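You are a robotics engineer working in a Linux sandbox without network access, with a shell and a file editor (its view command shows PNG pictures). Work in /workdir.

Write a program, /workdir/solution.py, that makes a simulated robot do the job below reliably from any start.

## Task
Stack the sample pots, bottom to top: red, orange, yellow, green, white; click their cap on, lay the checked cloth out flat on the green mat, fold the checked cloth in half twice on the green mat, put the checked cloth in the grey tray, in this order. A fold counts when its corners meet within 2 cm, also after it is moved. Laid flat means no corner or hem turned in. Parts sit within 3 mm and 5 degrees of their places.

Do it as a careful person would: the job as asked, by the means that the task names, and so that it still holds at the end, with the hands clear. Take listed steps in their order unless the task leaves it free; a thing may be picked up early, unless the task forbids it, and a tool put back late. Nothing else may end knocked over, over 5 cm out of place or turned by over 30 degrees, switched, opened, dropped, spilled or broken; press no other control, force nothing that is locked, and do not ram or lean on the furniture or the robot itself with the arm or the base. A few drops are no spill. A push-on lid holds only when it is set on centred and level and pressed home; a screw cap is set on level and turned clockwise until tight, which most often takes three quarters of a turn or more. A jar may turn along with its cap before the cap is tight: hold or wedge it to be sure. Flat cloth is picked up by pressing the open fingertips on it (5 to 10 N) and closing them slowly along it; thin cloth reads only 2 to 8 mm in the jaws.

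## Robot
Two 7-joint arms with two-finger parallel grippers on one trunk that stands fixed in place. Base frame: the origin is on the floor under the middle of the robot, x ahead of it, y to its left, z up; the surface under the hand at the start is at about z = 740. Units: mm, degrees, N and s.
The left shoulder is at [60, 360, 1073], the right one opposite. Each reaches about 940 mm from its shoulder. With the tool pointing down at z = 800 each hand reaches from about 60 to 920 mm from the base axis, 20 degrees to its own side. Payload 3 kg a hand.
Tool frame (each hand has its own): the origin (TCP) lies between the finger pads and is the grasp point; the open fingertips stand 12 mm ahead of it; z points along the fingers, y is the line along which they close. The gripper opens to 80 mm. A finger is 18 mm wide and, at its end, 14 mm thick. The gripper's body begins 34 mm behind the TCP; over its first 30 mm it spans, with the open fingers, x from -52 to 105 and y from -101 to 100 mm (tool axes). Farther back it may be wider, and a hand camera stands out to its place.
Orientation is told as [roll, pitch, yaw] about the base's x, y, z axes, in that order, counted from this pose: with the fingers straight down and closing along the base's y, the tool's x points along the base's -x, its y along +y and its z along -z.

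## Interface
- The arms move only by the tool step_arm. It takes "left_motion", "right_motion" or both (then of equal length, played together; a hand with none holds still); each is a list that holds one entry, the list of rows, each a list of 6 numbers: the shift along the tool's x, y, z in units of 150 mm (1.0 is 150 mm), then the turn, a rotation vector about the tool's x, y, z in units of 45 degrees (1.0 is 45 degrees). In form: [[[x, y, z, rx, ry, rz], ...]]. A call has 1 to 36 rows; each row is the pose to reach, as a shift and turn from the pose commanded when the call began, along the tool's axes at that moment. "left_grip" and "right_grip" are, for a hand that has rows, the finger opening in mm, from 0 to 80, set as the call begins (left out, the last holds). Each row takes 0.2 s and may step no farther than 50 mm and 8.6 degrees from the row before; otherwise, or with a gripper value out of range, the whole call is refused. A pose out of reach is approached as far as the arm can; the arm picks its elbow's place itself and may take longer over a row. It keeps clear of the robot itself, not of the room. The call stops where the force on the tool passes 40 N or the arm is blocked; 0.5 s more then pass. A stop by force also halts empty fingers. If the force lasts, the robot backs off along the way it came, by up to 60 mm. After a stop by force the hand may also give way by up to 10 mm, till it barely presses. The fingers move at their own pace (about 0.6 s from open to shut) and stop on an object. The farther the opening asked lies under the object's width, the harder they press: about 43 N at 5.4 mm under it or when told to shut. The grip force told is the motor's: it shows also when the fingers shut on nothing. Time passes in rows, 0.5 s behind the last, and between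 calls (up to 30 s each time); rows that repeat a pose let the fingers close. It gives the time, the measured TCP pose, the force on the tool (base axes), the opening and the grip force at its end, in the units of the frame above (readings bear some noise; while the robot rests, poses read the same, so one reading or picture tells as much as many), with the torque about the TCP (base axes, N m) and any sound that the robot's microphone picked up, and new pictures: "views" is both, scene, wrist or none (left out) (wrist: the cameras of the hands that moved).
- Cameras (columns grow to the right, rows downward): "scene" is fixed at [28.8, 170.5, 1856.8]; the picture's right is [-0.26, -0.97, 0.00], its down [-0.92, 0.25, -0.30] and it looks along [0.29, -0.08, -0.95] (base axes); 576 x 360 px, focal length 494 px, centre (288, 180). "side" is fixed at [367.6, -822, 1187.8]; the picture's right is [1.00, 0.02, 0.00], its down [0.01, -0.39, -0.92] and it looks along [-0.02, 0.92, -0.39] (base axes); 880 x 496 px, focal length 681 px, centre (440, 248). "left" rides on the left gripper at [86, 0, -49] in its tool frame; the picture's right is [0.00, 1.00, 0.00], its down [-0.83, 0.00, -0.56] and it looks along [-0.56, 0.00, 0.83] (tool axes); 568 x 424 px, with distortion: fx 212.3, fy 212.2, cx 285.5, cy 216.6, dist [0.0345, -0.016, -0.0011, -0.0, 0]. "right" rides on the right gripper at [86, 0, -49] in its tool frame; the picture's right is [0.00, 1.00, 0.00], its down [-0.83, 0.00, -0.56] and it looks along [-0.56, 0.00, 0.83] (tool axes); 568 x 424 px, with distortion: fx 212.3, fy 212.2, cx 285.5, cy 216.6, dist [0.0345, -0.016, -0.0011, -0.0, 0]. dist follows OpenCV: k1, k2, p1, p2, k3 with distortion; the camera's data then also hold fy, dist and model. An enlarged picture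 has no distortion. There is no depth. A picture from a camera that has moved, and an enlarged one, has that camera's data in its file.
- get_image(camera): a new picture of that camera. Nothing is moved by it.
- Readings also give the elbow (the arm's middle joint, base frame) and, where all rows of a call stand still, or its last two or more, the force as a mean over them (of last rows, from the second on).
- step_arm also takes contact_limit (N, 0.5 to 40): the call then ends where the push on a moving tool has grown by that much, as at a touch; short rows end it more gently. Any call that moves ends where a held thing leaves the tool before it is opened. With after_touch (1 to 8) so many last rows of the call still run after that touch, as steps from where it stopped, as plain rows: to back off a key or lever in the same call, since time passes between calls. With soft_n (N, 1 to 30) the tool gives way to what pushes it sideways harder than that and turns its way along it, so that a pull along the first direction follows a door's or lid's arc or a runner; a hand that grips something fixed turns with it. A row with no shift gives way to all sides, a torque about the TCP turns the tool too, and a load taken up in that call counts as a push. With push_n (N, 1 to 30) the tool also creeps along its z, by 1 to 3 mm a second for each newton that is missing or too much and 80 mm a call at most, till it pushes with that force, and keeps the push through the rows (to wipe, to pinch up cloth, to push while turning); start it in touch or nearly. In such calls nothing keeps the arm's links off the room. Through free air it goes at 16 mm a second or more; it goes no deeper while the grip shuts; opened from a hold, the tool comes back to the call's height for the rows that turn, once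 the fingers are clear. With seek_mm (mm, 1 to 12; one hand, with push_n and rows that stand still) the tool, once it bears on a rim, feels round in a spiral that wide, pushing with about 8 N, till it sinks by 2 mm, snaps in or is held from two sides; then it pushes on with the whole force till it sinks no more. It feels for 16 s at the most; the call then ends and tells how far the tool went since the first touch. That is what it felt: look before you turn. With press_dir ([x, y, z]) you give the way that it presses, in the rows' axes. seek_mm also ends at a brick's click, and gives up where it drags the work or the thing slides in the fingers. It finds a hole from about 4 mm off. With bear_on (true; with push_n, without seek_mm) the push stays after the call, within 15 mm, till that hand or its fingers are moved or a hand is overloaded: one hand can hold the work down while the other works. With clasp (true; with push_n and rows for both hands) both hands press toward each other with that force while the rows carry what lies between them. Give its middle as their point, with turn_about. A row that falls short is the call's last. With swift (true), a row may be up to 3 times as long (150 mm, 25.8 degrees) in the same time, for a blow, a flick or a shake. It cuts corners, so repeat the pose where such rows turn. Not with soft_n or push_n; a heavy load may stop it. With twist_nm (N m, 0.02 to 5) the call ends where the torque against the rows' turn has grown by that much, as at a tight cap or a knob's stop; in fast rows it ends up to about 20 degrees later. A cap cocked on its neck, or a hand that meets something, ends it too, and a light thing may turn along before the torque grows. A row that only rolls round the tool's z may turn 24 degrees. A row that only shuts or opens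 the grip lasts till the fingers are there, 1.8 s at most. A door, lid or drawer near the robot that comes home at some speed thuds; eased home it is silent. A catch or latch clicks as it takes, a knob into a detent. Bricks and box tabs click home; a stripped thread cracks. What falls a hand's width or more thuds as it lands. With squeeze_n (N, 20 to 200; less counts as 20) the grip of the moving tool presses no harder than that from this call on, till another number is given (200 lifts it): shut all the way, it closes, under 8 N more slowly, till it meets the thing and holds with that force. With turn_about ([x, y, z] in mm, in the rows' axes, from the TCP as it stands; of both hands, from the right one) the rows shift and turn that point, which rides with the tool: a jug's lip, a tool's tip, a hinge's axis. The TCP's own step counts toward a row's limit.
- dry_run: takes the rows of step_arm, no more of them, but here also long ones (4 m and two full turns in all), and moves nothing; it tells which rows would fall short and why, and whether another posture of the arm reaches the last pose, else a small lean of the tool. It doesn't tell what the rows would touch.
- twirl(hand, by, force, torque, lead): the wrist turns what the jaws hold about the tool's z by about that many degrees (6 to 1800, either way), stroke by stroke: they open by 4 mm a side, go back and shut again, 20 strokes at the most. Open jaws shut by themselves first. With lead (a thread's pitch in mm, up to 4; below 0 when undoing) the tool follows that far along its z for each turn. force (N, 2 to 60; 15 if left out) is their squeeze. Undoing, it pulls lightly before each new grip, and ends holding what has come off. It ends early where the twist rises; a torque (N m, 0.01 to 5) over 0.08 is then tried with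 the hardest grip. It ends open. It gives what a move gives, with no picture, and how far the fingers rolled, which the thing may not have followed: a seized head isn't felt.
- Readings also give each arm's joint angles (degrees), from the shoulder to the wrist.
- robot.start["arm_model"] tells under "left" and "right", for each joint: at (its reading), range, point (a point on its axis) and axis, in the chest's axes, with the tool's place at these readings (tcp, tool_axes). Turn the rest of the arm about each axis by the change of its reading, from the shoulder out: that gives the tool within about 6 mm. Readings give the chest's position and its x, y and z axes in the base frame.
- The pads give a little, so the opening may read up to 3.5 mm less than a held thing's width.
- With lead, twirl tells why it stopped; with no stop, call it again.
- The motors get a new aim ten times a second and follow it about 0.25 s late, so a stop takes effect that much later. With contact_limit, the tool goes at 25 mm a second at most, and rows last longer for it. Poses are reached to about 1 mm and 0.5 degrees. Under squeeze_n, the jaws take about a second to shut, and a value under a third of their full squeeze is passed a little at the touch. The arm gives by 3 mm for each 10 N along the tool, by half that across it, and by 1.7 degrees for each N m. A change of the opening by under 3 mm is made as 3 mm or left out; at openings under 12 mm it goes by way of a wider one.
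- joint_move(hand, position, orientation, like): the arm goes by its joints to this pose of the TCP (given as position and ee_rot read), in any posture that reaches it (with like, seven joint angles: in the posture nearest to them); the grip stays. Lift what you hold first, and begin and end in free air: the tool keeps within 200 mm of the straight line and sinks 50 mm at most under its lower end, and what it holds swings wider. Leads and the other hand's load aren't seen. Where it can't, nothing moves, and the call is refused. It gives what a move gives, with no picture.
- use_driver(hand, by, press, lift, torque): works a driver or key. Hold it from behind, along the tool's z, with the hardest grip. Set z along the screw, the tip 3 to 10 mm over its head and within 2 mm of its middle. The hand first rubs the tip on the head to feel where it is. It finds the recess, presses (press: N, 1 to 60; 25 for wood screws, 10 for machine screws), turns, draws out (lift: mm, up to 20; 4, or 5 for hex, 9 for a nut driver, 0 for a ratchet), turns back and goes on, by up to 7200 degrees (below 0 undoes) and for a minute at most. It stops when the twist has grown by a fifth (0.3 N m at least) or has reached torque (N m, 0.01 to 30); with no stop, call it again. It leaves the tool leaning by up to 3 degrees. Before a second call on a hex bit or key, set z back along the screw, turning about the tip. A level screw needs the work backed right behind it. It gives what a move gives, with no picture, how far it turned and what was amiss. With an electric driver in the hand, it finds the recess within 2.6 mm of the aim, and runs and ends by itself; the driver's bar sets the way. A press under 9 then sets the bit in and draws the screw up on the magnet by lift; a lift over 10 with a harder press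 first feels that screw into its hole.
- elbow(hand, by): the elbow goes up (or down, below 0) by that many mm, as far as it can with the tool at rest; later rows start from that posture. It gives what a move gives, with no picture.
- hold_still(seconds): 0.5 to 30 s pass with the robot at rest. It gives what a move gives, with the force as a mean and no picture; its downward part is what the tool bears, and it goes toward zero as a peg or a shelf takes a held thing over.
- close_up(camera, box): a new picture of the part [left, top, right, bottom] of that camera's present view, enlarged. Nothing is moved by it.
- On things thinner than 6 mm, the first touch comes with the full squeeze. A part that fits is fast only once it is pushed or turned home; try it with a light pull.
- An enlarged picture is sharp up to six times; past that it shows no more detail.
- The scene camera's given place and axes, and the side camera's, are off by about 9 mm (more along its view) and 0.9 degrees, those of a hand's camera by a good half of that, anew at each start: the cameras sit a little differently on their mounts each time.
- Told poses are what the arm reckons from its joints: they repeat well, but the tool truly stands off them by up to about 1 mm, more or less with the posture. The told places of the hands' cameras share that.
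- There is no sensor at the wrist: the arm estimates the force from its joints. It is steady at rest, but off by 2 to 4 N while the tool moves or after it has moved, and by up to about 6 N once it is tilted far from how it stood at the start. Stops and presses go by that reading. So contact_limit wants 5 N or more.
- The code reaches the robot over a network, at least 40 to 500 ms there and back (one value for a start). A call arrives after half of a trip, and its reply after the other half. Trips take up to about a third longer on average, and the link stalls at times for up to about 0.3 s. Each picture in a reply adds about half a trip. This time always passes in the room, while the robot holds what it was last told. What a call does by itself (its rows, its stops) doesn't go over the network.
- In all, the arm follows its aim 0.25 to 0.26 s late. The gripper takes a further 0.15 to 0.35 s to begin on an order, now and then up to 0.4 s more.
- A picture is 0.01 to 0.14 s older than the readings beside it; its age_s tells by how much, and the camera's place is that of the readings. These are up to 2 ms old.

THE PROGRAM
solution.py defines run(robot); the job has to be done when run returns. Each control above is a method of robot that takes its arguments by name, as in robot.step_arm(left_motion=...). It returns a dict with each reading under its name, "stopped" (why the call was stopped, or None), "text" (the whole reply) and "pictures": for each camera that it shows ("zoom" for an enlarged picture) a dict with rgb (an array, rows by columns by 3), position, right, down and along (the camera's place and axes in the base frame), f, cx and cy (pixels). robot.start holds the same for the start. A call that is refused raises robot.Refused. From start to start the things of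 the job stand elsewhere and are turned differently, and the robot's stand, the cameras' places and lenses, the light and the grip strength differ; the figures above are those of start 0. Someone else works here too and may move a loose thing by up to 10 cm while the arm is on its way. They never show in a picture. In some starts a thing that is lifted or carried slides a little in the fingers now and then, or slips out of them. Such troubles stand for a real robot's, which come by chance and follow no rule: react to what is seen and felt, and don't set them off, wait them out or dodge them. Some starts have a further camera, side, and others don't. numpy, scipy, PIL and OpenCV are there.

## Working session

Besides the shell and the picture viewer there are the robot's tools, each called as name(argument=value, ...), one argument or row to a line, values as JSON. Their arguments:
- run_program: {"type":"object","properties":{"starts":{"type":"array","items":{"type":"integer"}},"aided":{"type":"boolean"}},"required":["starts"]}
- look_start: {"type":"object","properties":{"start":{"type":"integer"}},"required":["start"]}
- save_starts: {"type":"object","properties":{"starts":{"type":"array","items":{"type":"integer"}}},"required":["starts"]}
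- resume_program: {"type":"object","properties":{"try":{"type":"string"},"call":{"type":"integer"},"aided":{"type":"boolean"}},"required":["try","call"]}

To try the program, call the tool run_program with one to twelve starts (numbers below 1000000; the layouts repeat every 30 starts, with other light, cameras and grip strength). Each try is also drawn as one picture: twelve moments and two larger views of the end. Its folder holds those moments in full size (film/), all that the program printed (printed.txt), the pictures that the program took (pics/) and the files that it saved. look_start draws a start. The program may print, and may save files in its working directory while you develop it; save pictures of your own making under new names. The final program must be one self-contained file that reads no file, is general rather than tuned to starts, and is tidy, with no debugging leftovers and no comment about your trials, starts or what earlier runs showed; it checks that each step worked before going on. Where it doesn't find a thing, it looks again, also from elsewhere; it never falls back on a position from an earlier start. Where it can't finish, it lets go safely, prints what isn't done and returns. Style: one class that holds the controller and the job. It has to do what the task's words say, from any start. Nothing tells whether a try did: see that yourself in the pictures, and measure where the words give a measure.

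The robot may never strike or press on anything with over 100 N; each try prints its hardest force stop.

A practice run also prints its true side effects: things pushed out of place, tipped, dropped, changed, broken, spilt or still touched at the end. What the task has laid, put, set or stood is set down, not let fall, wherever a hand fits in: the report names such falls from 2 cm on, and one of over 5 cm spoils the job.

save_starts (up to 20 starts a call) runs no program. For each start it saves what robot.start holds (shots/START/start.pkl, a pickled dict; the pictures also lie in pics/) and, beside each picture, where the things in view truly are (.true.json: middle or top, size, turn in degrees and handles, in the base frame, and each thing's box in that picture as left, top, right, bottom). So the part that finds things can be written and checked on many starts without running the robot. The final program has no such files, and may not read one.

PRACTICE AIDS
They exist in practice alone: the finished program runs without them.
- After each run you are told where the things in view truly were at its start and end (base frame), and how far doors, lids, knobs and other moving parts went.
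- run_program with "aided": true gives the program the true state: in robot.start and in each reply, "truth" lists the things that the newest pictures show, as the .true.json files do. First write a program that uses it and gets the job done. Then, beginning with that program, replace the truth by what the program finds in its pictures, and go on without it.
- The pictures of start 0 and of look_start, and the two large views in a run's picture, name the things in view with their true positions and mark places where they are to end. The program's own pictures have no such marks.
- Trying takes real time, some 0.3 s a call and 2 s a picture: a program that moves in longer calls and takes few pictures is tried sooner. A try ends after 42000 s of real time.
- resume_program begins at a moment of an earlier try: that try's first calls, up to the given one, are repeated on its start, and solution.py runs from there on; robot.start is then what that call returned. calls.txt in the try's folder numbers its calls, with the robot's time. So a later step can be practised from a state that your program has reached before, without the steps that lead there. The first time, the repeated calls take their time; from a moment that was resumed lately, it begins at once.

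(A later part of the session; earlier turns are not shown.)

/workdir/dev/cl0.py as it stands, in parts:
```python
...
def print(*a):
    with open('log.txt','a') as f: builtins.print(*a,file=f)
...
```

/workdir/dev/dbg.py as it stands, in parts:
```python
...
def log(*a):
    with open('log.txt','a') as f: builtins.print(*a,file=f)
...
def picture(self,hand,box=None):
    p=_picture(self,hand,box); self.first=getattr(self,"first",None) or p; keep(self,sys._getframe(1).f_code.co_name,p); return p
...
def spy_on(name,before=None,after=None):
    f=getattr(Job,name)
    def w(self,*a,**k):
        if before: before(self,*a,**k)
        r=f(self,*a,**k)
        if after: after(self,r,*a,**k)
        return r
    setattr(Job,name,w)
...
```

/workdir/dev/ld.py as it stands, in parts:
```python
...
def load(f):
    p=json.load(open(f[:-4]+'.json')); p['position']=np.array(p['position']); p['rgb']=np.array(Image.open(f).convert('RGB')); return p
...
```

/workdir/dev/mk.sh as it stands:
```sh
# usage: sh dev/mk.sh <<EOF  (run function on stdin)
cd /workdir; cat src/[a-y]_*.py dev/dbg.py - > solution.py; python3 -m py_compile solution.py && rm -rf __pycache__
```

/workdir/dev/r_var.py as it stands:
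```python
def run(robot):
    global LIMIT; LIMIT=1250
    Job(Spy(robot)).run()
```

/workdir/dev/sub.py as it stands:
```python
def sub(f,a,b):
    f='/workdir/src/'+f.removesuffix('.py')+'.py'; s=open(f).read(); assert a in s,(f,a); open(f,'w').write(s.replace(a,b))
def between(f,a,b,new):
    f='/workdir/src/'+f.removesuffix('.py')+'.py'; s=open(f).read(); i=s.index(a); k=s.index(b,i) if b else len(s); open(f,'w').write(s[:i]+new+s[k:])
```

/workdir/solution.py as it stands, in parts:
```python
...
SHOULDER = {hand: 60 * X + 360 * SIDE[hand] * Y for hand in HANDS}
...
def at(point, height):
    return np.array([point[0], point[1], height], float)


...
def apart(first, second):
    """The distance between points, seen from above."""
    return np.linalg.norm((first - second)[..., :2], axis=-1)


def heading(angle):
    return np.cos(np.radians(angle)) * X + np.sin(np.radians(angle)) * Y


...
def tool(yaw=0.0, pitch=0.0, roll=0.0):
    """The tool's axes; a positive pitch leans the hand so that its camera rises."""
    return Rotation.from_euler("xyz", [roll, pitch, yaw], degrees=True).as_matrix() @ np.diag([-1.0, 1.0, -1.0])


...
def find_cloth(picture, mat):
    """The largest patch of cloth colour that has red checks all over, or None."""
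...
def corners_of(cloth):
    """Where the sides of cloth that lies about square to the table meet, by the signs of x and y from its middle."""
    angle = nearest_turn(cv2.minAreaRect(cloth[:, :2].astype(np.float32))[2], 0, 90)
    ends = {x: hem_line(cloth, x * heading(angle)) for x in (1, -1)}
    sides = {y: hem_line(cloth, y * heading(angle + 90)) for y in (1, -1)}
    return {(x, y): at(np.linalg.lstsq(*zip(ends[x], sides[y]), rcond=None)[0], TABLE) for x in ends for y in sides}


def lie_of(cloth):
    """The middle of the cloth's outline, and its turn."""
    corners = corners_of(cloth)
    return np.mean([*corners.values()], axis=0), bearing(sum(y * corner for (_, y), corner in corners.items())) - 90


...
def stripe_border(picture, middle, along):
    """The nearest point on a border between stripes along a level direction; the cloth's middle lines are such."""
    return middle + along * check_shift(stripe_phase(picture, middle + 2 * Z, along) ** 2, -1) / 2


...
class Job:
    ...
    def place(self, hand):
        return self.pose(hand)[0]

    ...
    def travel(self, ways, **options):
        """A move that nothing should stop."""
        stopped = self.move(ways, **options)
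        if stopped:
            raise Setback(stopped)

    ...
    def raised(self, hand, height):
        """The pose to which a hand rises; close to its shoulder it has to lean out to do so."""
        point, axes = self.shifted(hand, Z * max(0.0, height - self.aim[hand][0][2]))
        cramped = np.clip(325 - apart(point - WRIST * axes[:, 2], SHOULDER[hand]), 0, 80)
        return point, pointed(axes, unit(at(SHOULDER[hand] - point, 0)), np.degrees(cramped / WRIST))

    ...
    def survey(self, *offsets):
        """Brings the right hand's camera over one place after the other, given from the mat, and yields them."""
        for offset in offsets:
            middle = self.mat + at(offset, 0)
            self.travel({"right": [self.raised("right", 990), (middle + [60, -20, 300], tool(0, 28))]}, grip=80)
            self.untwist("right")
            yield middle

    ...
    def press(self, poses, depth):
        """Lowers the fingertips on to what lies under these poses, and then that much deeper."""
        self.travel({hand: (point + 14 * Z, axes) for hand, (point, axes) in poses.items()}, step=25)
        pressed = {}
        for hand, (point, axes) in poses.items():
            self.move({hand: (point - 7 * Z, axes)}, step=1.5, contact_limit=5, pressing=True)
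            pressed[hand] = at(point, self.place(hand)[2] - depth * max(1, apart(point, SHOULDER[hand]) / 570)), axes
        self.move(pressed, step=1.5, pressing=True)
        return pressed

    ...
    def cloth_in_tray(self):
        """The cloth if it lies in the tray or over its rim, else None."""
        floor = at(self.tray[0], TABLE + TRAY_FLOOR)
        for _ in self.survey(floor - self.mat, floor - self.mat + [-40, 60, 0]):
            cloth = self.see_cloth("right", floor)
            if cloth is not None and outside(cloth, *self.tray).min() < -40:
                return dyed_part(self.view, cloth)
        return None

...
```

View /workdir/pics/m.png

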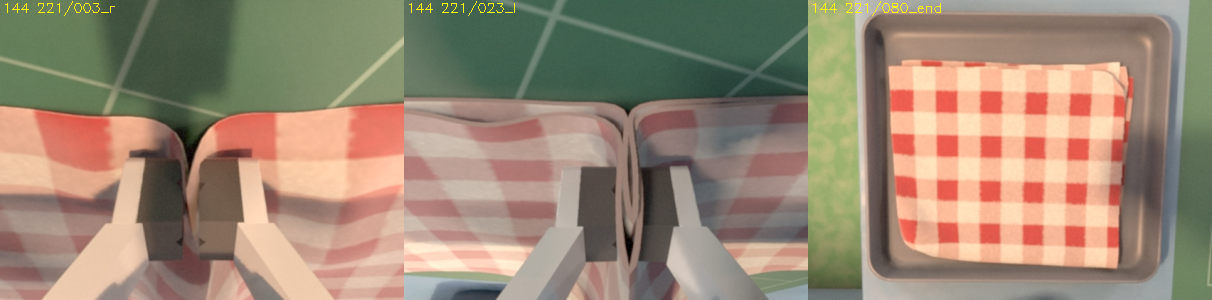

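```bash
cd /workdir && python3 - <<'EOF'
exec(open('dev/sub.py').read())
sub('g_spread','''            pressed[hand] = at(point, self.place(hand)[2] - depth * max(1, apart(point, SHOULDER[hand]) / 570)), axes
''','''            softness = np.interp(apart(point, SHOULDER[hand]), [300, 420, 570, 800], [0.6, 1, 1, 1.4])
            pressed[hand] = at(point, self.place(hand)[2] - depth * softness), axes
''')
sub('h_fold','''        for _ in self.survey(floor - self.mat, floor - self.mat + [-40, 60, 0]):
''','''        for station in ([-25, 100, 290], [60, -20, 300]):
            self.travel({"right": [self.raised("right", 990), (floor + station, tool(0, 20))]}, grip=80)
''')
EOF
cat >> dev/dbg.py <<'EOF'
def second_view(j,r):
    if r is not None and j.robot.truth:
        A=tool(-50,5); j.travel({'right':(at(j.tray[0],744)+[-85,97,130],A)}); j.picture('right',[185,20,385,220])
spy_on('cloth_in_tray',after=second_view)
EOF
sh dev/mk.sh < dev/r_var.py; python3 - <<'EOF'
import sys,glob,pickle; sys.path.insert(0,'/workdir')
import solution as s, numpy as np
for d in ('121_start221','121_start218','121_start196','113_start182'):
    L=open(f'/workdir/runs/{d}/log.txt').read().split('\n')
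    i=L.index('DO fold_first'); n=int(next(l for l in L[i:] if l.startswith('#')).split()[0][1:])
    pic,tr,mat,_=pickle.load(open(glob.glob(f'/workdir/runs/{d}/{n-1:03d}_*.pkl')[0],'rb'))
    c=s.find_cloth(pic,mat); C=s.corners_of(c); a=s.lie_of(c)[1]; far=(C[1,1]+C[1,-1])/2-19*s.heading(a)
    print(far, s.stripe_border(pic,far,s.heading(a+90))-far)
EOF
```

```text
[645.5 339.  740. ] [0.  2.2 0. ]
[635.  309.1 740. ] [0.  1.4 0. ]
[631.2 274.7 740. ] [-0.   0.8  0. ]
[634.9 275.2 740. ] [ 0. -0.  0.]
```

run_program(
  starts=[222,223,224,225,226,227,228,229,240,241,242,243],
  aided=true,
)

```text
start 222: the program ran to its end; ended at 1328 s after 701 calls; force stops 1, the hardest at 48 N; side effects: none; picture: runs/145_start222/film.png
truly, at the start (base frame, mm): red sample pot middle [380.0, -41.0, 760.0], turned -5.0 degrees; orange sample pot middle [320.0, -222.0, 760.0], turned -92.0 degrees; yellow sample pot middle [400.0, -261.0, 760.0], turned 175.0 degrees; green sample pot middle [391.0, -147.0, 760.0], turned -163.0 degrees; white sample pot middle [264.0, -24.0, 760.0], turned -32.0 degrees; black pot cap middle [298.0, -110.0, 748.0], turned -164.0 degrees; checked cloth middle [447.0, 318.0, 761.0], its own corners [[433.0, 281.0, 741.0], [499.0, 214.0, 741.0], [414.0, 279.0, 747.0], [380.0, 484.0, 741.0]], 18% lying open; green mat top [498.0, 295.0, 740.0], turned -90.0 degrees; grey tray top [573.0, -145.0, 744.0], turned -90.0 degrees; grey tray middle [573.0, -145.0, 755.0], turned -90.0 degrees; yellow t-shirt middle [391.0, 745.0, 770.0], its own corners (two of the hem, then the upper outer ends) [[314.0, 766.0, 742.0], [380.0, 716.0, 744.0], [379.0, 659.0, 741.0], [336.0, 834.0, 741.0]], the middle of its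 top edge [490.0, 720.0, 749.0], 17% lying open
truly, at the end (base frame, mm): red sample pot middle [753.0, -215.0, 760.0], turned -55.0 degrees; orange sample pot middle [753.0, -215.0, 794.0], turned -142.0 degrees; yellow sample pot middle [753.0, -214.0, 828.0], turned 125.0 degrees; green sample pot middle [752.0, -214.0, 862.0], turned 147.0 degrees; white sample pot middle [752.0, -215.0, 896.0], turned -82.0 degrees; black pot cap middle [752.0, -215.0, 919.0], turned 145.0 degrees; checked cloth middle [423.0, 160.0, 744.0], its own corners [[342.0, 261.0, 752.0], [347.0, 261.0, 746.0], [353.0, 268.0, 741.0], [352.0, 254.0, 754.0]], 26% lying open; green mat top [498.0, 295.0, 740.0], turned -90.0 degrees; grey tray top [573.0, -145.0, 744.0], turned -90.0 degrees; grey tray middle [573.0, -145.0, 755.0], turned -90.0 degrees; yellow t-shirt middle [391.0, 745.0, 770.0], its own corners (two of the hem, then the upper outer ends) [[314.0, 766.0, 742.0], [380.0, 716.0, 744.0], [379.0, 659.0, 741.0], [336.0, 834.0, 741.0]], the middle of its top edge [490.0, 720.0, 749.0], 17% lying open
Stopped, because practice time is over. Not done: laying out and folding the cloth, and putting it in the tray.

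start 223: the program ran to its end; ended at 724 s after 397 calls; force stops 1, the hardest at 40 N; side effects: none; picture: runs/145_start223/film.png
truly, at the start (base frame, mm): red sample pot middle [400.0, -22.0, 760.0], turned -39.0 degrees; orange sample pot middle [317.0, -235.0, 760.0], turned -104.0 degrees; yellow sample pot middle [407.0, -229.0, 760.0], turned -97.0 degrees; green sample pot middle [372.0, -146.0, 760.0], turned -90.0 degrees; white sample pot middle [297.0, -1.0, 760.0], turned -86.0 degrees; black pot cap middle [286.0, -140.0, 748.0], turned 157.0 degrees; checked cloth middle [414.0, 301.0, 761.0], its own corners [[396.0, 262.0, 741.0], [483.0, 209.0, 741.0], [353.0, 311.0, 741.0], [400.0, 489.0, 743.0]], 24% lying open; green mat top [498.0, 295.0, 740.0], turned -90.0 degrees; grey tray top [573.0, -145.0, 744.0], turned -90.0 degrees; grey tray middle [573.0, -145.0, 755.0], turned -90.0 degrees; yellow t-shirt middle [392.0, 744.0, 770.0], its own corners (two of the hem, then the upper outer ends) [[314.0, 765.0, 742.0], [380.0, 716.0, 744.0], [379.0, 659.0, 741.0], [337.0, 834.0, 741.0]], the middle of its top edge [490.0, 720.0, 749.0], 17% lying open
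truly, at the end (base frame, mm): red sample pot middle [751.0, -216.0, 760.0], turned -89.0 degrees; orange sample pot middle [751.0, -215.0, 794.0], turned -154.0 degrees; yellow sample pot middle [751.0, -215.0, 828.0], turned -148.0 degrees; green sample pot middle [751.0, -214.0, 862.0], turned -140.0 degrees; white sample pot middle [751.0, -214.0, 896.0], turned -135.0 degrees; black pot cap middle [751.0, -214.0, 919.0], turned 107.0 degrees; checked cloth middle [582.0, -152.0, 748.0], its own corners [[488.0, -65.0, 749.0], [490.0, -57.0, 745.0], [497.0, -48.0, 745.0], [495.0, -64.0, 754.0]], 26% lying open; green mat top [498.0, 295.0, 740.0], turned -90.0 degrees; grey tray top [573.0, -145.0, 744.0], turned -90.0 degrees; grey tray middle [573.0, -145.0, 755.0], turned -90.0 degrees; yellow t-shirt middle [392.0, 744.0, 770.0], its own corners (two of the hem, then the upper outer ends) [[314.0, 765.0, 742.0], [380.0, 716.0, 744.0], [379.0, 659.0, 741.0], [337.0, 834.0, 741.0]], the middle of its top edge [490.0, 720.0, 749.0], 17% lying open

start 224: the program ran to its end; ended at 1324 s after 646 calls; force stops 2, the hardest at 64 N; side effects: none; picture: runs/145_start224/film.png
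truly, at the start (base frame, mm): red sample pot middle [393.0, -24.0, 760.0], turned 72.0 degrees; orange sample pot middle [284.0, -234.0, 760.0], turned -117.0 degrees; yellow sample pot middle [373.0, -226.0, 760.0], turned -122.0 degrees; green sample pot middle [397.0, -140.0, 760.0], turned -72.0 degrees; white sample pot middle [296.0, -12.0, 760.0], turned 74.0 degrees; black pot cap middle [298.0, -103.0, 748.0], turned -93.0 degrees; checked cloth middle [452.0, 273.0, 762.0], its own corners [[420.0, 242.0, 741.0], [486.0, 171.0, 741.0], [420.0, 292.0, 787.0], [402.0, 444.0, 742.0]], 19% lying open; green mat top [498.0, 295.0, 740.0], turned -90.0 degrees; grey tray top [573.0, -145.0, 744.0], turned -90.0 degrees; grey tray middle [573.0, -145.0, 755.0], turned -90.0 degrees; yellow t-shirt middle [392.0, 744.0, 770.0], its own corners (two of the hem, then the upper outer ends) [[314.0, 765.0, 742.0], [380.0, 716.0, 744.0], [379.0, 659.0, 741.0], [337.0, 834.0, 741.0]], the middle of its top edge [490.0, 720.0, 749.0], 17% lying open
truly, at the end (base frame, mm): red sample pot middle [752.0, -216.0, 760.0], turned 22.0 degrees; orange sample pot middle [753.0, -216.0, 794.0], turned -166.0 degrees; yellow sample pot middle [753.0, -216.0, 828.0], turned -172.0 degrees; green sample pot middle [753.0, -216.0, 862.0], turned -122.0 degrees; white sample pot middle [753.0, -216.0, 896.0], turned 26.0 degrees; black pot cap middle [753.0, -216.0, 919.0], turned -143.0 degrees; checked cloth middle [460.0, 270.0, 741.0], its own corners [[637.0, 61.0, 744.0], [289.0, 78.0, 752.0], [286.0, 480.0, 747.0], [628.0, 463.0, 741.0]], 100% lying open; green mat top [498.0, 295.0, 740.0], turned -90.0 degrees; grey tray top [573.0, -145.0, 744.0], turned -90.0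 degrees; grey tray middle [573.0, -145.0, 755.0], turned -90.0 degrees; yellow t-shirt middle [392.0, 744.0, 770.0], its own corners (two of the hem, then the upper outer ends) [[314.0, 765.0, 742.0], [380.0, 716.0, 744.0], [379.0, 659.0, 741.0], [337.0, 834.0, 741.0]], the middle of its top edge [490.0, 720.0, 749.0], 17% lying open
Stopped, because practice time is over. Not done: laying out and folding the cloth, and putting it in the tray.

start 225: the program ran to its end; ended at 1303 s after 607 calls; force stops 0; side effects: none; picture: runs/145_start225/film.png
truly, at the start (base frame, mm): red sample pot middle [401.0, -118.0, 760.0], turned -76.0 degrees; orange sample pot middle [314.0, -325.0, 760.0], turned -94.0 degrees; yellow sample pot middle [399.0, -311.0, 760.0], turned -105.0 degrees; green sample pot middle [391.0, -213.0, 760.0], turned -176.0 degrees; white sample pot middle [299.0, -105.0, 760.0], turned 33.0 degrees; black pot cap middle [300.0, -225.0, 748.0], turned 90.0 degrees; checked cloth middle [437.0, 205.0, 765.0], its own corners [[424.0, 166.0, 741.0], [497.0, 114.0, 742.0], [389.0, 197.0, 773.0], [390.0, 382.0, 741.0]], 18% lying open; green mat top [498.0, 195.0, 740.0], turned -90.0 degrees; grey tray top [573.0, -245.0, 744.0], turned -90.0 degrees; grey tray middle [573.0, -245.0, 755.0], turned -90.0 degrees
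truly, at the end (base frame, mm): red sample pot middle [753.0, -317.0, 760.0], turned -126.0 degrees; orange sample pot middle [753.0, -316.0, 794.0], turned -144.0 degrees; yellow sample pot middle [753.0, -316.0, 828.0], turned -156.0 degrees; green sample pot middle [753.0, -315.0, 862.0], turned 134.0 degrees; white sample pot middle [753.0, -316.0, 896.0], turned -16.0 degrees; black pot cap middle [753.0, -316.0, 919.0], turned 40.0 degrees; checked cloth middle [467.0, 244.0, 741.0], its own corners [[301.0, 31.0, 741.0], [648.0, 49.0, 746.0], [634.0, 459.0, 744.0], [283.0, 441.0, 747.0]], 99% lying open; green mat top [498.0, 195.0, 740.0], turned -90.0 degrees; grey tray top [573.0, -245.0, 744.0], turned -90.0 degrees; grey tray middle [573.0, -245.0, 755.0], turned -90.0 degrees; yellow t-shirt middle [392.0, 644.0, 770.0], its own corners (two of the hem, then the upper outer ends) [[314.0, 665.0, 742.0], [380.0, 616.0, 744.0], [379.0, 559.0, 741.0], [337.0, 734.0, 741.0]], the middle of its top edge [490.0, 620.0, 749.0], 17% lying open
Stopped, because practice time is over. Not done: laying out and folding the cloth, and putting it in the tray.

start 226: the program ran to its end; ended at 807 s after 468 calls; force stops 0; side effects: none; picture: runs/145_start226/film.png
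truly, at the start (base frame, mm): red sample pot middle [397.0, -31.0, 760.0], turned -163.0 degrees; orange sample pot middle [289.0, -220.0, 760.0], turned -153.0 degrees; yellow sample pot middle [384.0, -217.0, 760.0], turned -90.0 degrees; green sample pot middle [391.0, -137.0, 760.0], turned -91.0 degrees; white sample pot middle [282.0, -48.0, 760.0], turned 66.0 degrees; black pot cap middle [309.0, -134.0, 748.0], turned 173.0 degrees; checked cloth middle [507.0, 256.0, 763.0], its own corners [[469.0, 210.0, 741.0], [535.0, 159.0, 741.0], [453.0, 227.0, 758.0], [422.0, 380.0, 741.0]], 19% lying open; green mat top [498.0, 295.0, 740.0], turned -90.0 degrees; grey tray top [573.0, -145.0, 744.0], turned -90.0 degrees; grey tray middle [573.0, -145.0, 755.0], turned -90.0 degrees; yellow t-shirt middle [392.0, 744.0, 770.0], its own corners (two of the hem, then the upper outer ends) [[314.0, 765.0, 742.0], [380.0, 716.0, 744.0], [379.0, 659.0, 741.0], [337.0, 834.0, 741.0]], the middle of its top edge [490.0, 720.0, 749.0], 17% lying open
truly, at the end (base frame, mm): red sample pot middle [754.0, -214.0, 760.0], turned 147.0 degrees; orange sample pot middle [754.0, -214.0, 794.0], turned 157.0 degrees; yellow sample pot middle [754.0, -214.0, 828.0], turned -170.0 degrees; green sample pot middle [754.0, -213.0, 862.0], turned -144.0 degrees; white sample pot middle [754.0, -212.0, 896.0], turned 19.0 degrees; black pot cap middle [754.0, -212.0, 919.0], turned 123.0 degrees; checked cloth middle [588.0, -146.0, 748.0], its own corners [[504.0, -50.0, 755.0], [507.0, -42.0, 755.0], [514.0, -37.0, 745.0], [515.0, -58.0, 760.0]], 26% lying open; green mat top [498.0, 295.0, 740.0], turned -90.0 degrees; grey tray top [573.0, -145.0, 744.0], turned -90.0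 degrees; grey tray middle [573.0, -145.0, 755.0], turned -90.0 degrees; yellow t-shirt middle [392.0, 744.0, 770.0], its own corners (two of the hem, then the upper outer ends) [[314.0, 765.0, 742.0], [380.0, 716.0, 744.0], [379.0, 659.0, 741.0], [337.0, 834.0, 741.0]], the middle of its top edge [490.0, 720.0, 749.0], 17% lying open

start 227: the program ran to its end; ended at 1267 s after 680 calls; force stops 0; side effects: none; picture: runs/145_start227/film.png
truly, at the start (base frame, mm): red sample pot middle [358.0, 24.0, 760.0], turned 55.0 degrees; orange sample pot middle [312.0, -261.0, 760.0], turned -86.0 degrees; yellow sample pot middle [401.0, -260.0, 760.0], turned 1.0 degrees; green sample pot middle [390.0, -76.0, 760.0], turned 138.0 degrees; white sample pot middle [299.0, -64.0, 760.0], turned 115.0 degrees; black pot cap middle [351.0, -175.0, 748.0], turned 33.0 degrees; checked cloth middle [454.0, 191.0, 763.0], its own corners [[422.0, 160.0, 741.0], [488.0, 89.0, 752.0], [403.0, 173.0, 741.0], [408.0, 360.0, 741.0]], 18% lying open; green mat top [498.0, 245.0, 740.0], turned -90.0 degrees; grey tray top [573.0, -195.0, 744.0], turned -90.0 degrees; grey tray middle [573.0, -195.0, 755.0], turned -90.0 degrees
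truly, at the end (base frame, mm): red sample pot middle [753.0, -266.0, 760.0], turned 5.0 degrees; orange sample pot middle [753.0, -266.0, 794.0], turned -136.0 degrees; yellow sample pot middle [754.0, -266.0, 828.0], turned -49.0 degrees; green sample pot middle [754.0, -266.0, 862.0], turned 88.0 degrees; white sample pot middle [753.0, -266.0, 896.0], turned 64.0 degrees; black pot cap middle [753.0, -266.0, 919.0], turned -17.0 degrees; checked cloth middle [487.0, 270.0, 743.0], its own corners [[607.0, 421.0, 741.0], [302.0, 296.0, 744.0], [304.0, 293.0, 758.0], [603.0, 412.0, 743.0]], 47% lying open; green mat top [498.0, 245.0, 740.0], turned -90.0 degrees; grey tray top [573.0, -195.0, 744.0], turned -90.0 degrees; grey tray middle [573.0, -195.0, 755.0], turned -90.0 degrees; yellow t-shirt middle [392.0, 694.0, 770.0], its own corners (two of the hem, then the upper outer ends) [[314.0, 715.0, 742.0], [380.0, 666.0, 744.0], [379.0, 609.0, 741.0], [337.0, 784.0, 741.0]], the middle of its top edge [490.0, 670.0, 749.0], 17% lying open
Stopped, because practice time is over. Not done: laying out and folding the cloth, and putting it in the tray.

start 228: the program ran to its end; ended at 807 s after 433 calls; force stops 0; side effects: none; picture: runs/145_start228/film.png
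truly, at the start (base frame, mm): red sample pot middle [409.0, -18.0, 760.0], turned -89.0 degrees; orange sample pot middle [302.0, -277.0, 760.0], turned -150.0 degrees; yellow sample pot middle [396.0, -226.0, 760.0], turned 165.0 degrees; green sample pot middle [368.0, -137.0, 760.0], turned -38.0 degrees; white sample pot middle [307.0, -9.0, 760.0], turned -45.0 degrees; black pot cap middle [274.0, -120.0, 748.0], turned 140.0 degrees; checked cloth middle [413.0, 290.0, 766.0], its own corners [[378.0, 261.0, 741.0], [457.0, 185.0, 741.0], [371.0, 227.0, 756.0], [360.0, 468.0, 741.0]], 18% lying open; green mat top [498.0, 295.0, 740.0], turned -90.0 degrees; grey tray top [573.0, -145.0, 744.0], turned -90.0 degrees; grey tray middle [573.0, -145.0, 755.0], turned -90.0 degrees; yellow t-shirt middle [391.0, 745.0, 770.0], its own corners (two of the hem, then the upper outer ends) [[314.0, 766.0, 742.0], [380.0, 716.0, 744.0], [379.0, 659.0, 741.0], [336.0, 834.0, 741.0]], the middle of its top edge [490.0, 720.0, 749.0], 17% lying open
truly, at the end (base frame, mm): red sample pot middle [753.0, -215.0, 760.0], turned -139.0 degrees; orange sample pot middle [753.0, -215.0, 794.0], turned 164.0 degrees; yellow sample pot middle [754.0, -214.0, 828.0], turned 116.0 degrees; green sample pot middle [754.0, -215.0, 862.0], turned -88.0 degrees; white sample pot middle [753.0, -214.0, 896.0], turned -145.0 degrees; black pot cap middle [753.0, -214.0, 919.0], turned 90.0 degrees; checked cloth middle [585.0, -149.0, 747.0], its own corners [[505.0, -42.0, 745.0], [506.0, -57.0, 755.0], [496.0, -55.0, 748.0], [499.0, -48.0, 748.0]], 27% lying open; green mat top [498.0, 295.0, 740.0], turned -90.0 degrees; grey tray top [573.0, -145.0, 744.0], turned -90.0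 degrees; grey tray middle [573.0, -145.0, 755.0], turned -90.0 degrees; yellow t-shirt middle [391.0, 745.0, 770.0], its own corners (two of the hem, then the upper outer ends) [[314.0, 766.0, 742.0], [380.0, 716.0, 744.0], [379.0, 659.0, 741.0], [336.0, 834.0, 741.0]], the middle of its top edge [490.0, 720.0, 749.0], 17% lying open

start 229: the program ran to its end; ended at 1298 s after 721 calls; force stops 0; side effects: none; picture: runs/145_start229/film.png
truly, at the start (base frame, mm): red sample pot middle [382.0, 46.0, 760.0], turned -80.0 degrees; orange sample pot middle [320.0, -136.0, 760.0], turned -97.0 degrees; yellow sample pot middle [410.0, -119.0, 760.0], turned 91.0 degrees; green sample pot middle [381.0, -33.0, 760.0], turned -95.0 degrees; white sample pot middle [299.0, 30.0, 760.0], turned 19.0 degrees; black pot cap middle [305.0, -48.0, 748.0], turned -99.0 degrees; checked cloth middle [419.0, 317.0, 766.0], its own corners [[392.0, 266.0, 741.0], [475.0, 218.0, 742.0], [384.0, 277.0, 785.0], [322.0, 428.0, 741.0]], 16% lying open; green mat top [498.0, 395.0, 740.0], turned -90.0 degrees; grey tray top [573.0, -45.0, 744.0], turned -90.0 degrees; grey tray middle [573.0, -45.0, 755.0], turned -90.0 degrees
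truly, at the end (base frame, mm): red sample pot middle [751.0, -116.0, 760.0], turned -84.0 degrees; orange sample pot middle [751.0, -117.0, 794.0], turned -148.0 degrees; yellow sample pot middle [751.0, -117.0, 828.0], turned 42.0 degrees; green sample pot middle [751.0, -118.0, 862.0], turned -145.0 degrees; white sample pot middle [750.0, -117.0, 896.0], turned -1.0 degrees; black pot cap middle [750.0, -117.0, 919.0], turned -149.0 degrees; checked cloth middle [581.0, -53.0, 748.0], its own corners [[500.0, 52.0, 749.0], [500.0, 34.0, 760.0], [489.0, 36.0, 752.0], [491.0, 42.0, 750.0]], 26% lying open; green mat top [498.0, 395.0, 740.0], turned -90.0 degrees; grey tray top [573.0, -45.0, 744.0], turned -90.0 degrees; grey tray middle [573.0, -45.0, 755.0], turned -90.0 degrees; yellow t-shirt middle [392.0, 844.0, 770.0], its own corners (two of the hem, then the upper outer ends) [[314.0, 865.0, 742.0], [381.0, 816.0, 744.0], [380.0, 759.0, 741.0], [337.0, 934.0, 741.0]], the middle of its top edge [490.0, 820.0, 749.0], 17% lying open

start 240: the program ran to its end; ended at 1233 s after 692 calls; force stops 1, the hardest at 61 N; side effects: none; picture: runs/145_start240/film.png
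truly, at the start (base frame, mm): red sample pot middle [400.0, -55.0, 760.0], turned -60.0 degrees; orange sample pot middle [297.0, -209.0, 760.0], turned -106.0 degrees; yellow sample pot middle [383.0, -254.0, 760.0], turned -173.0 degrees; green sample pot middle [391.0, -165.0, 760.0], turned -12.0 degrees; white sample pot middle [306.0, -25.0, 760.0], turned -89.0 degrees; black pot cap middle [299.0, -120.0, 748.0], turned -164.0 degrees; checked cloth middle [446.0, 252.0, 763.0], its own corners [[419.0, 197.0, 741.0], [489.0, 141.0, 741.0], [401.0, 228.0, 800.0], [364.0, 399.0, 741.0]], 19% lying open; green mat top [498.0, 295.0, 740.0], turned -90.0 degrees; grey tray top [573.0, -145.0, 744.0], turned -90.0 degrees; grey tray middle [573.0, -145.0, 755.0], turned -90.0 degrees; yellow t-shirt middle [392.0, 744.0, 770.0], its own corners (two of the hem, then the upper outer ends) [[314.0, 765.0, 742.0], [380.0, 716.0, 744.0], [379.0, 659.0, 741.0], [337.0, 834.0, 741.0]], the middle of its top edge [490.0, 720.0, 749.0], 17% lying open
truly, at the end (base frame, mm): red sample pot middle [752.0, -216.0, 760.0], turned -110.0 degrees; orange sample pot middle [753.0, -216.0, 794.0], turned -156.0 degrees; yellow sample pot middle [753.0, -217.0, 828.0], turned 138.0 degrees; green sample pot middle [752.0, -216.0, 862.0], turned -63.0 degrees; white sample pot middle [752.0, -216.0, 896.0], turned -138.0 degrees; black pot cap middle [752.0, -216.0, 919.0], turned 144.0 degrees; checked cloth middle [580.0, -148.0, 748.0], its own corners [[501.0, -41.0, 745.0], [505.0, -61.0, 763.0], [493.0, -52.0, 754.0], [496.0, -48.0, 749.0]], 26% lying open; green mat top [498.0, 295.0, 740.0], turned -90.0 degrees; grey tray top [573.0, -145.0, 744.0], turned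 -90.0 degrees; grey tray middle [573.0, -145.0, 755.0], turned -90.0 degrees; yellow t-shirt middle [392.0, 744.0, 770.0], its own corners (two of the hem, then the upper outer ends) [[314.0, 765.0, 742.0], [380.0, 716.0, 744.0], [379.0, 659.0, 741.0], [337.0, 834.0, 741.0]], the middle of its top edge [490.0, 720.0, 749.0], 17% lying open

start 241: the program ran to its end; ended at 1296 s after 644 calls; force stops 0; side effects: none; picture: runs/145_start241/film.png
truly, at the start (base frame, mm): red sample pot middle [408.0, -1.0, 760.0], turned -73.0 degrees; orange sample pot middle [286.0, -239.0, 760.0], turned -173.0 degrees; yellow sample pot middle [363.0, -256.0, 760.0], turned 93.0 degrees; green sample pot middle [403.0, -148.0, 760.0], turned -98.0 degrees; white sample pot middle [304.0, -26.0, 760.0], turned -91.0 degrees; black pot cap middle [321.0, -99.0, 748.0], turned -170.0 degrees; checked cloth middle [503.0, 198.0, 765.0], its own corners [[478.0, 144.0, 742.0], [548.0, 100.0, 743.0], [448.0, 193.0, 741.0], [447.0, 355.0, 741.0]], 17% lying open; green mat top [498.0, 295.0, 740.0], turned -90.0 degrees; grey tray top [573.0, -145.0, 744.0], turned -90.0 degrees; grey tray middle [573.0, -145.0, 755.0], turned -90.0 degrees
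truly, at the end (base frame, mm): red sample pot middle [752.0, -216.0, 760.0], turned -123.0 degrees; orange sample pot middle [752.0, -216.0, 794.0], turned 137.0 degrees; yellow sample pot middle [753.0, -216.0, 828.0], turned 43.0 degrees; green sample pot middle [754.0, -216.0, 862.0], turned -148.0 degrees; white sample pot middle [753.0, -215.0, 896.0], turned -110.0 degrees; black pot cap middle [753.0, -215.0, 919.0], turned 140.0 degrees; checked cloth middle [426.0, 163.0, 743.0], its own corners [[356.0, 272.0, 757.0], [355.0, 267.0, 741.0], [352.0, 265.0, 741.0], [353.0, 267.0, 748.0]], 26% lying open; green mat top [498.0, 295.0, 740.0], turned -90.0 degrees; grey tray top [573.0, -145.0, 744.0], turned -90.0 degrees; grey tray middle [573.0, -145.0, 755.0], turned -90.0 degrees; yellow t-shirt middle [391.0, 745.0, 770.0], its own corners (two of the hem, then the upper outer ends) [[314.0, 766.0, 742.0], [380.0, 716.0, 744.0], [379.0, 659.0, 741.0], [336.0, 834.0, 741.0]], the middle of its top edge [490.0, 720.0, 749.0], 17% lying open
Stopped, because practice time is over. Not done: laying out and folding the cloth, and putting it in the tray.

start 242: the program ran to its end; ended at 1348 s after 728 calls; force stops 0; side effects: none; picture: runs/145_start242/film.png
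truly, at the start (base frame, mm): red sample pot middle [412.0, -65.0, 760.0], turned -89.0 degrees; orange sample pot middle [296.0, -201.0, 760.0], turned 169.0 degrees; yellow sample pot middle [384.0, -217.0, 760.0], turned -98.0 degrees; green sample pot middle [394.0, -142.0, 760.0], turned -94.0 degrees; white sample pot middle [321.0, -20.0, 760.0], turned 100.0 degrees; black pot cap middle [318.0, -118.0, 748.0], turned -10.0 degrees; checked cloth middle [439.0, 298.0, 764.0], its own corners [[417.0, 273.0, 741.0], [472.0, 198.0, 742.0], [375.0, 268.0, 753.0], [394.0, 463.0, 742.0]], 16% lying open; green mat top [498.0, 295.0, 740.0], turned -90.0 degrees; grey tray top [573.0, -145.0, 744.0], turned -90.0 degrees; grey tray middle [573.0, -145.0, 755.0], turned -90.0 degrees
truly, at the end (base frame, mm): red sample pot middle [752.0, -217.0, 760.0], turned -169.0 degrees; orange sample pot middle [753.0, -217.0, 794.0], turned 135.0 degrees; yellow sample pot middle [753.0, -216.0, 828.0], turned -179.0 degrees; green sample pot middle [753.0, -217.0, 862.0], turned -143.0 degrees; white sample pot middle [753.0, -217.0, 896.0], turned 50.0 degrees; black pot cap middle [753.0, -217.0, 919.0], turned -60.0 degrees; checked cloth middle [467.0, 270.0, 742.0], its own corners [[654.0, 73.0, 744.0], [304.0, 60.0, 742.0], [286.0, 468.0, 752.0], [606.0, 461.0, 741.0]], 98% lying open; green mat top [498.0, 295.0, 740.0], turned -90.0 degrees; grey tray top [573.0, -145.0, 744.0], turned -90.0 degrees; grey tray middle [573.0, -145.0, 755.0], turned -90.0 degrees; yellow t-shirt middle [392.0, 744.0, 770.0], its own corners (two of the hem, then the upper outer ends) [[314.0, 765.0, 742.0], [380.0, 716.0, 744.0], [379.0, 659.0, 741.0], [337.0, 834.0, 741.0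]], the middle of its top edge [490.0, 720.0, 749.0], 17% lying open
Stopped, because practice time is over. Not done: laying out and folding the cloth, and putting it in the tray.

start 243: the program ran to its end; ended at 330 s after 209 calls; force stops 0; side effects: none; picture: runs/145_start243/film.png
truly, at the start (base frame, mm): red sample pot middle [405.0, -154.0, 760.0], turned -146.0 degrees; orange sample pot middle [307.0, -307.0, 760.0], turned 158.0 degrees; yellow sample pot middle [388.0, -306.0, 760.0], turned -86.0 degrees; green sample pot middle [391.0, -233.0, 760.0], turned -90.0 degrees; white sample pot middle [314.0, -147.0, 760.0], turned 46.0 degrees; black pot cap middle [312.0, -230.0, 748.0], turned 179.0 degrees; checked cloth middle [459.0, 93.0, 766.0], its own corners [[442.0, 54.0, 741.0], [490.0, -5.0, 743.0], [411.0, 75.0, 766.0], [412.0, 249.0, 741.0]], 16% lying open; green mat top [498.0, 195.0, 740.0], turned -90.0 degrees; grey tray top [573.0, -245.0, 744.0], turned -90.0 degrees; grey tray middle [573.0, -245.0, 755.0], turned -90.0 degrees
truly, at the end (base frame, mm): red sample pot middle [753.0, -318.0, 760.0], turned 134.0 degrees; orange sample pot middle [307.0, -307.0, 760.0], turned 158.0 degrees; yellow sample pot middle [388.0, -306.0, 760.0], turned -86.0 degrees; green sample pot middle [391.0, -233.0, 760.0], turned -90.0 degrees; white sample pot middle [314.0, -147.0, 760.0], turned 46.0 degrees; black pot cap middle [312.0, -230.0, 748.0], turned 179.0 degrees; checked cloth middle [459.0, 93.0, 766.0], its own corners [[442.0, 54.0, 741.0], [490.0, -5.0, 743.0], [411.0, 75.0, 766.0], [412.0, 249.0, 741.0]], 16% lying open; green mat top [498.0, 195.0, 740.0], turned -90.0 degrees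; grey tray top [573.0, -245.0, 744.0], turned -90.0 degrees; grey tray middle [573.0, -245.0, 755.0], turned -90.0 degrees; yellow t-shirt middle [391.0, 645.0, 770.0], its own corners (two of the hem, then the upper outer ends) [[314.0, 666.0, 742.0], [380.0, 616.0, 744.0], [379.0, 559.0, 741.0], [336.0, 734.0, 741.0]], the middle of its top edge [490.0, 620.0, 749.0], 17% lying open
Stopped, because the orange part could not be stacked. Not done: stacking and capping the pots; laying out and folding the cloth, and putting it in the tray.
```

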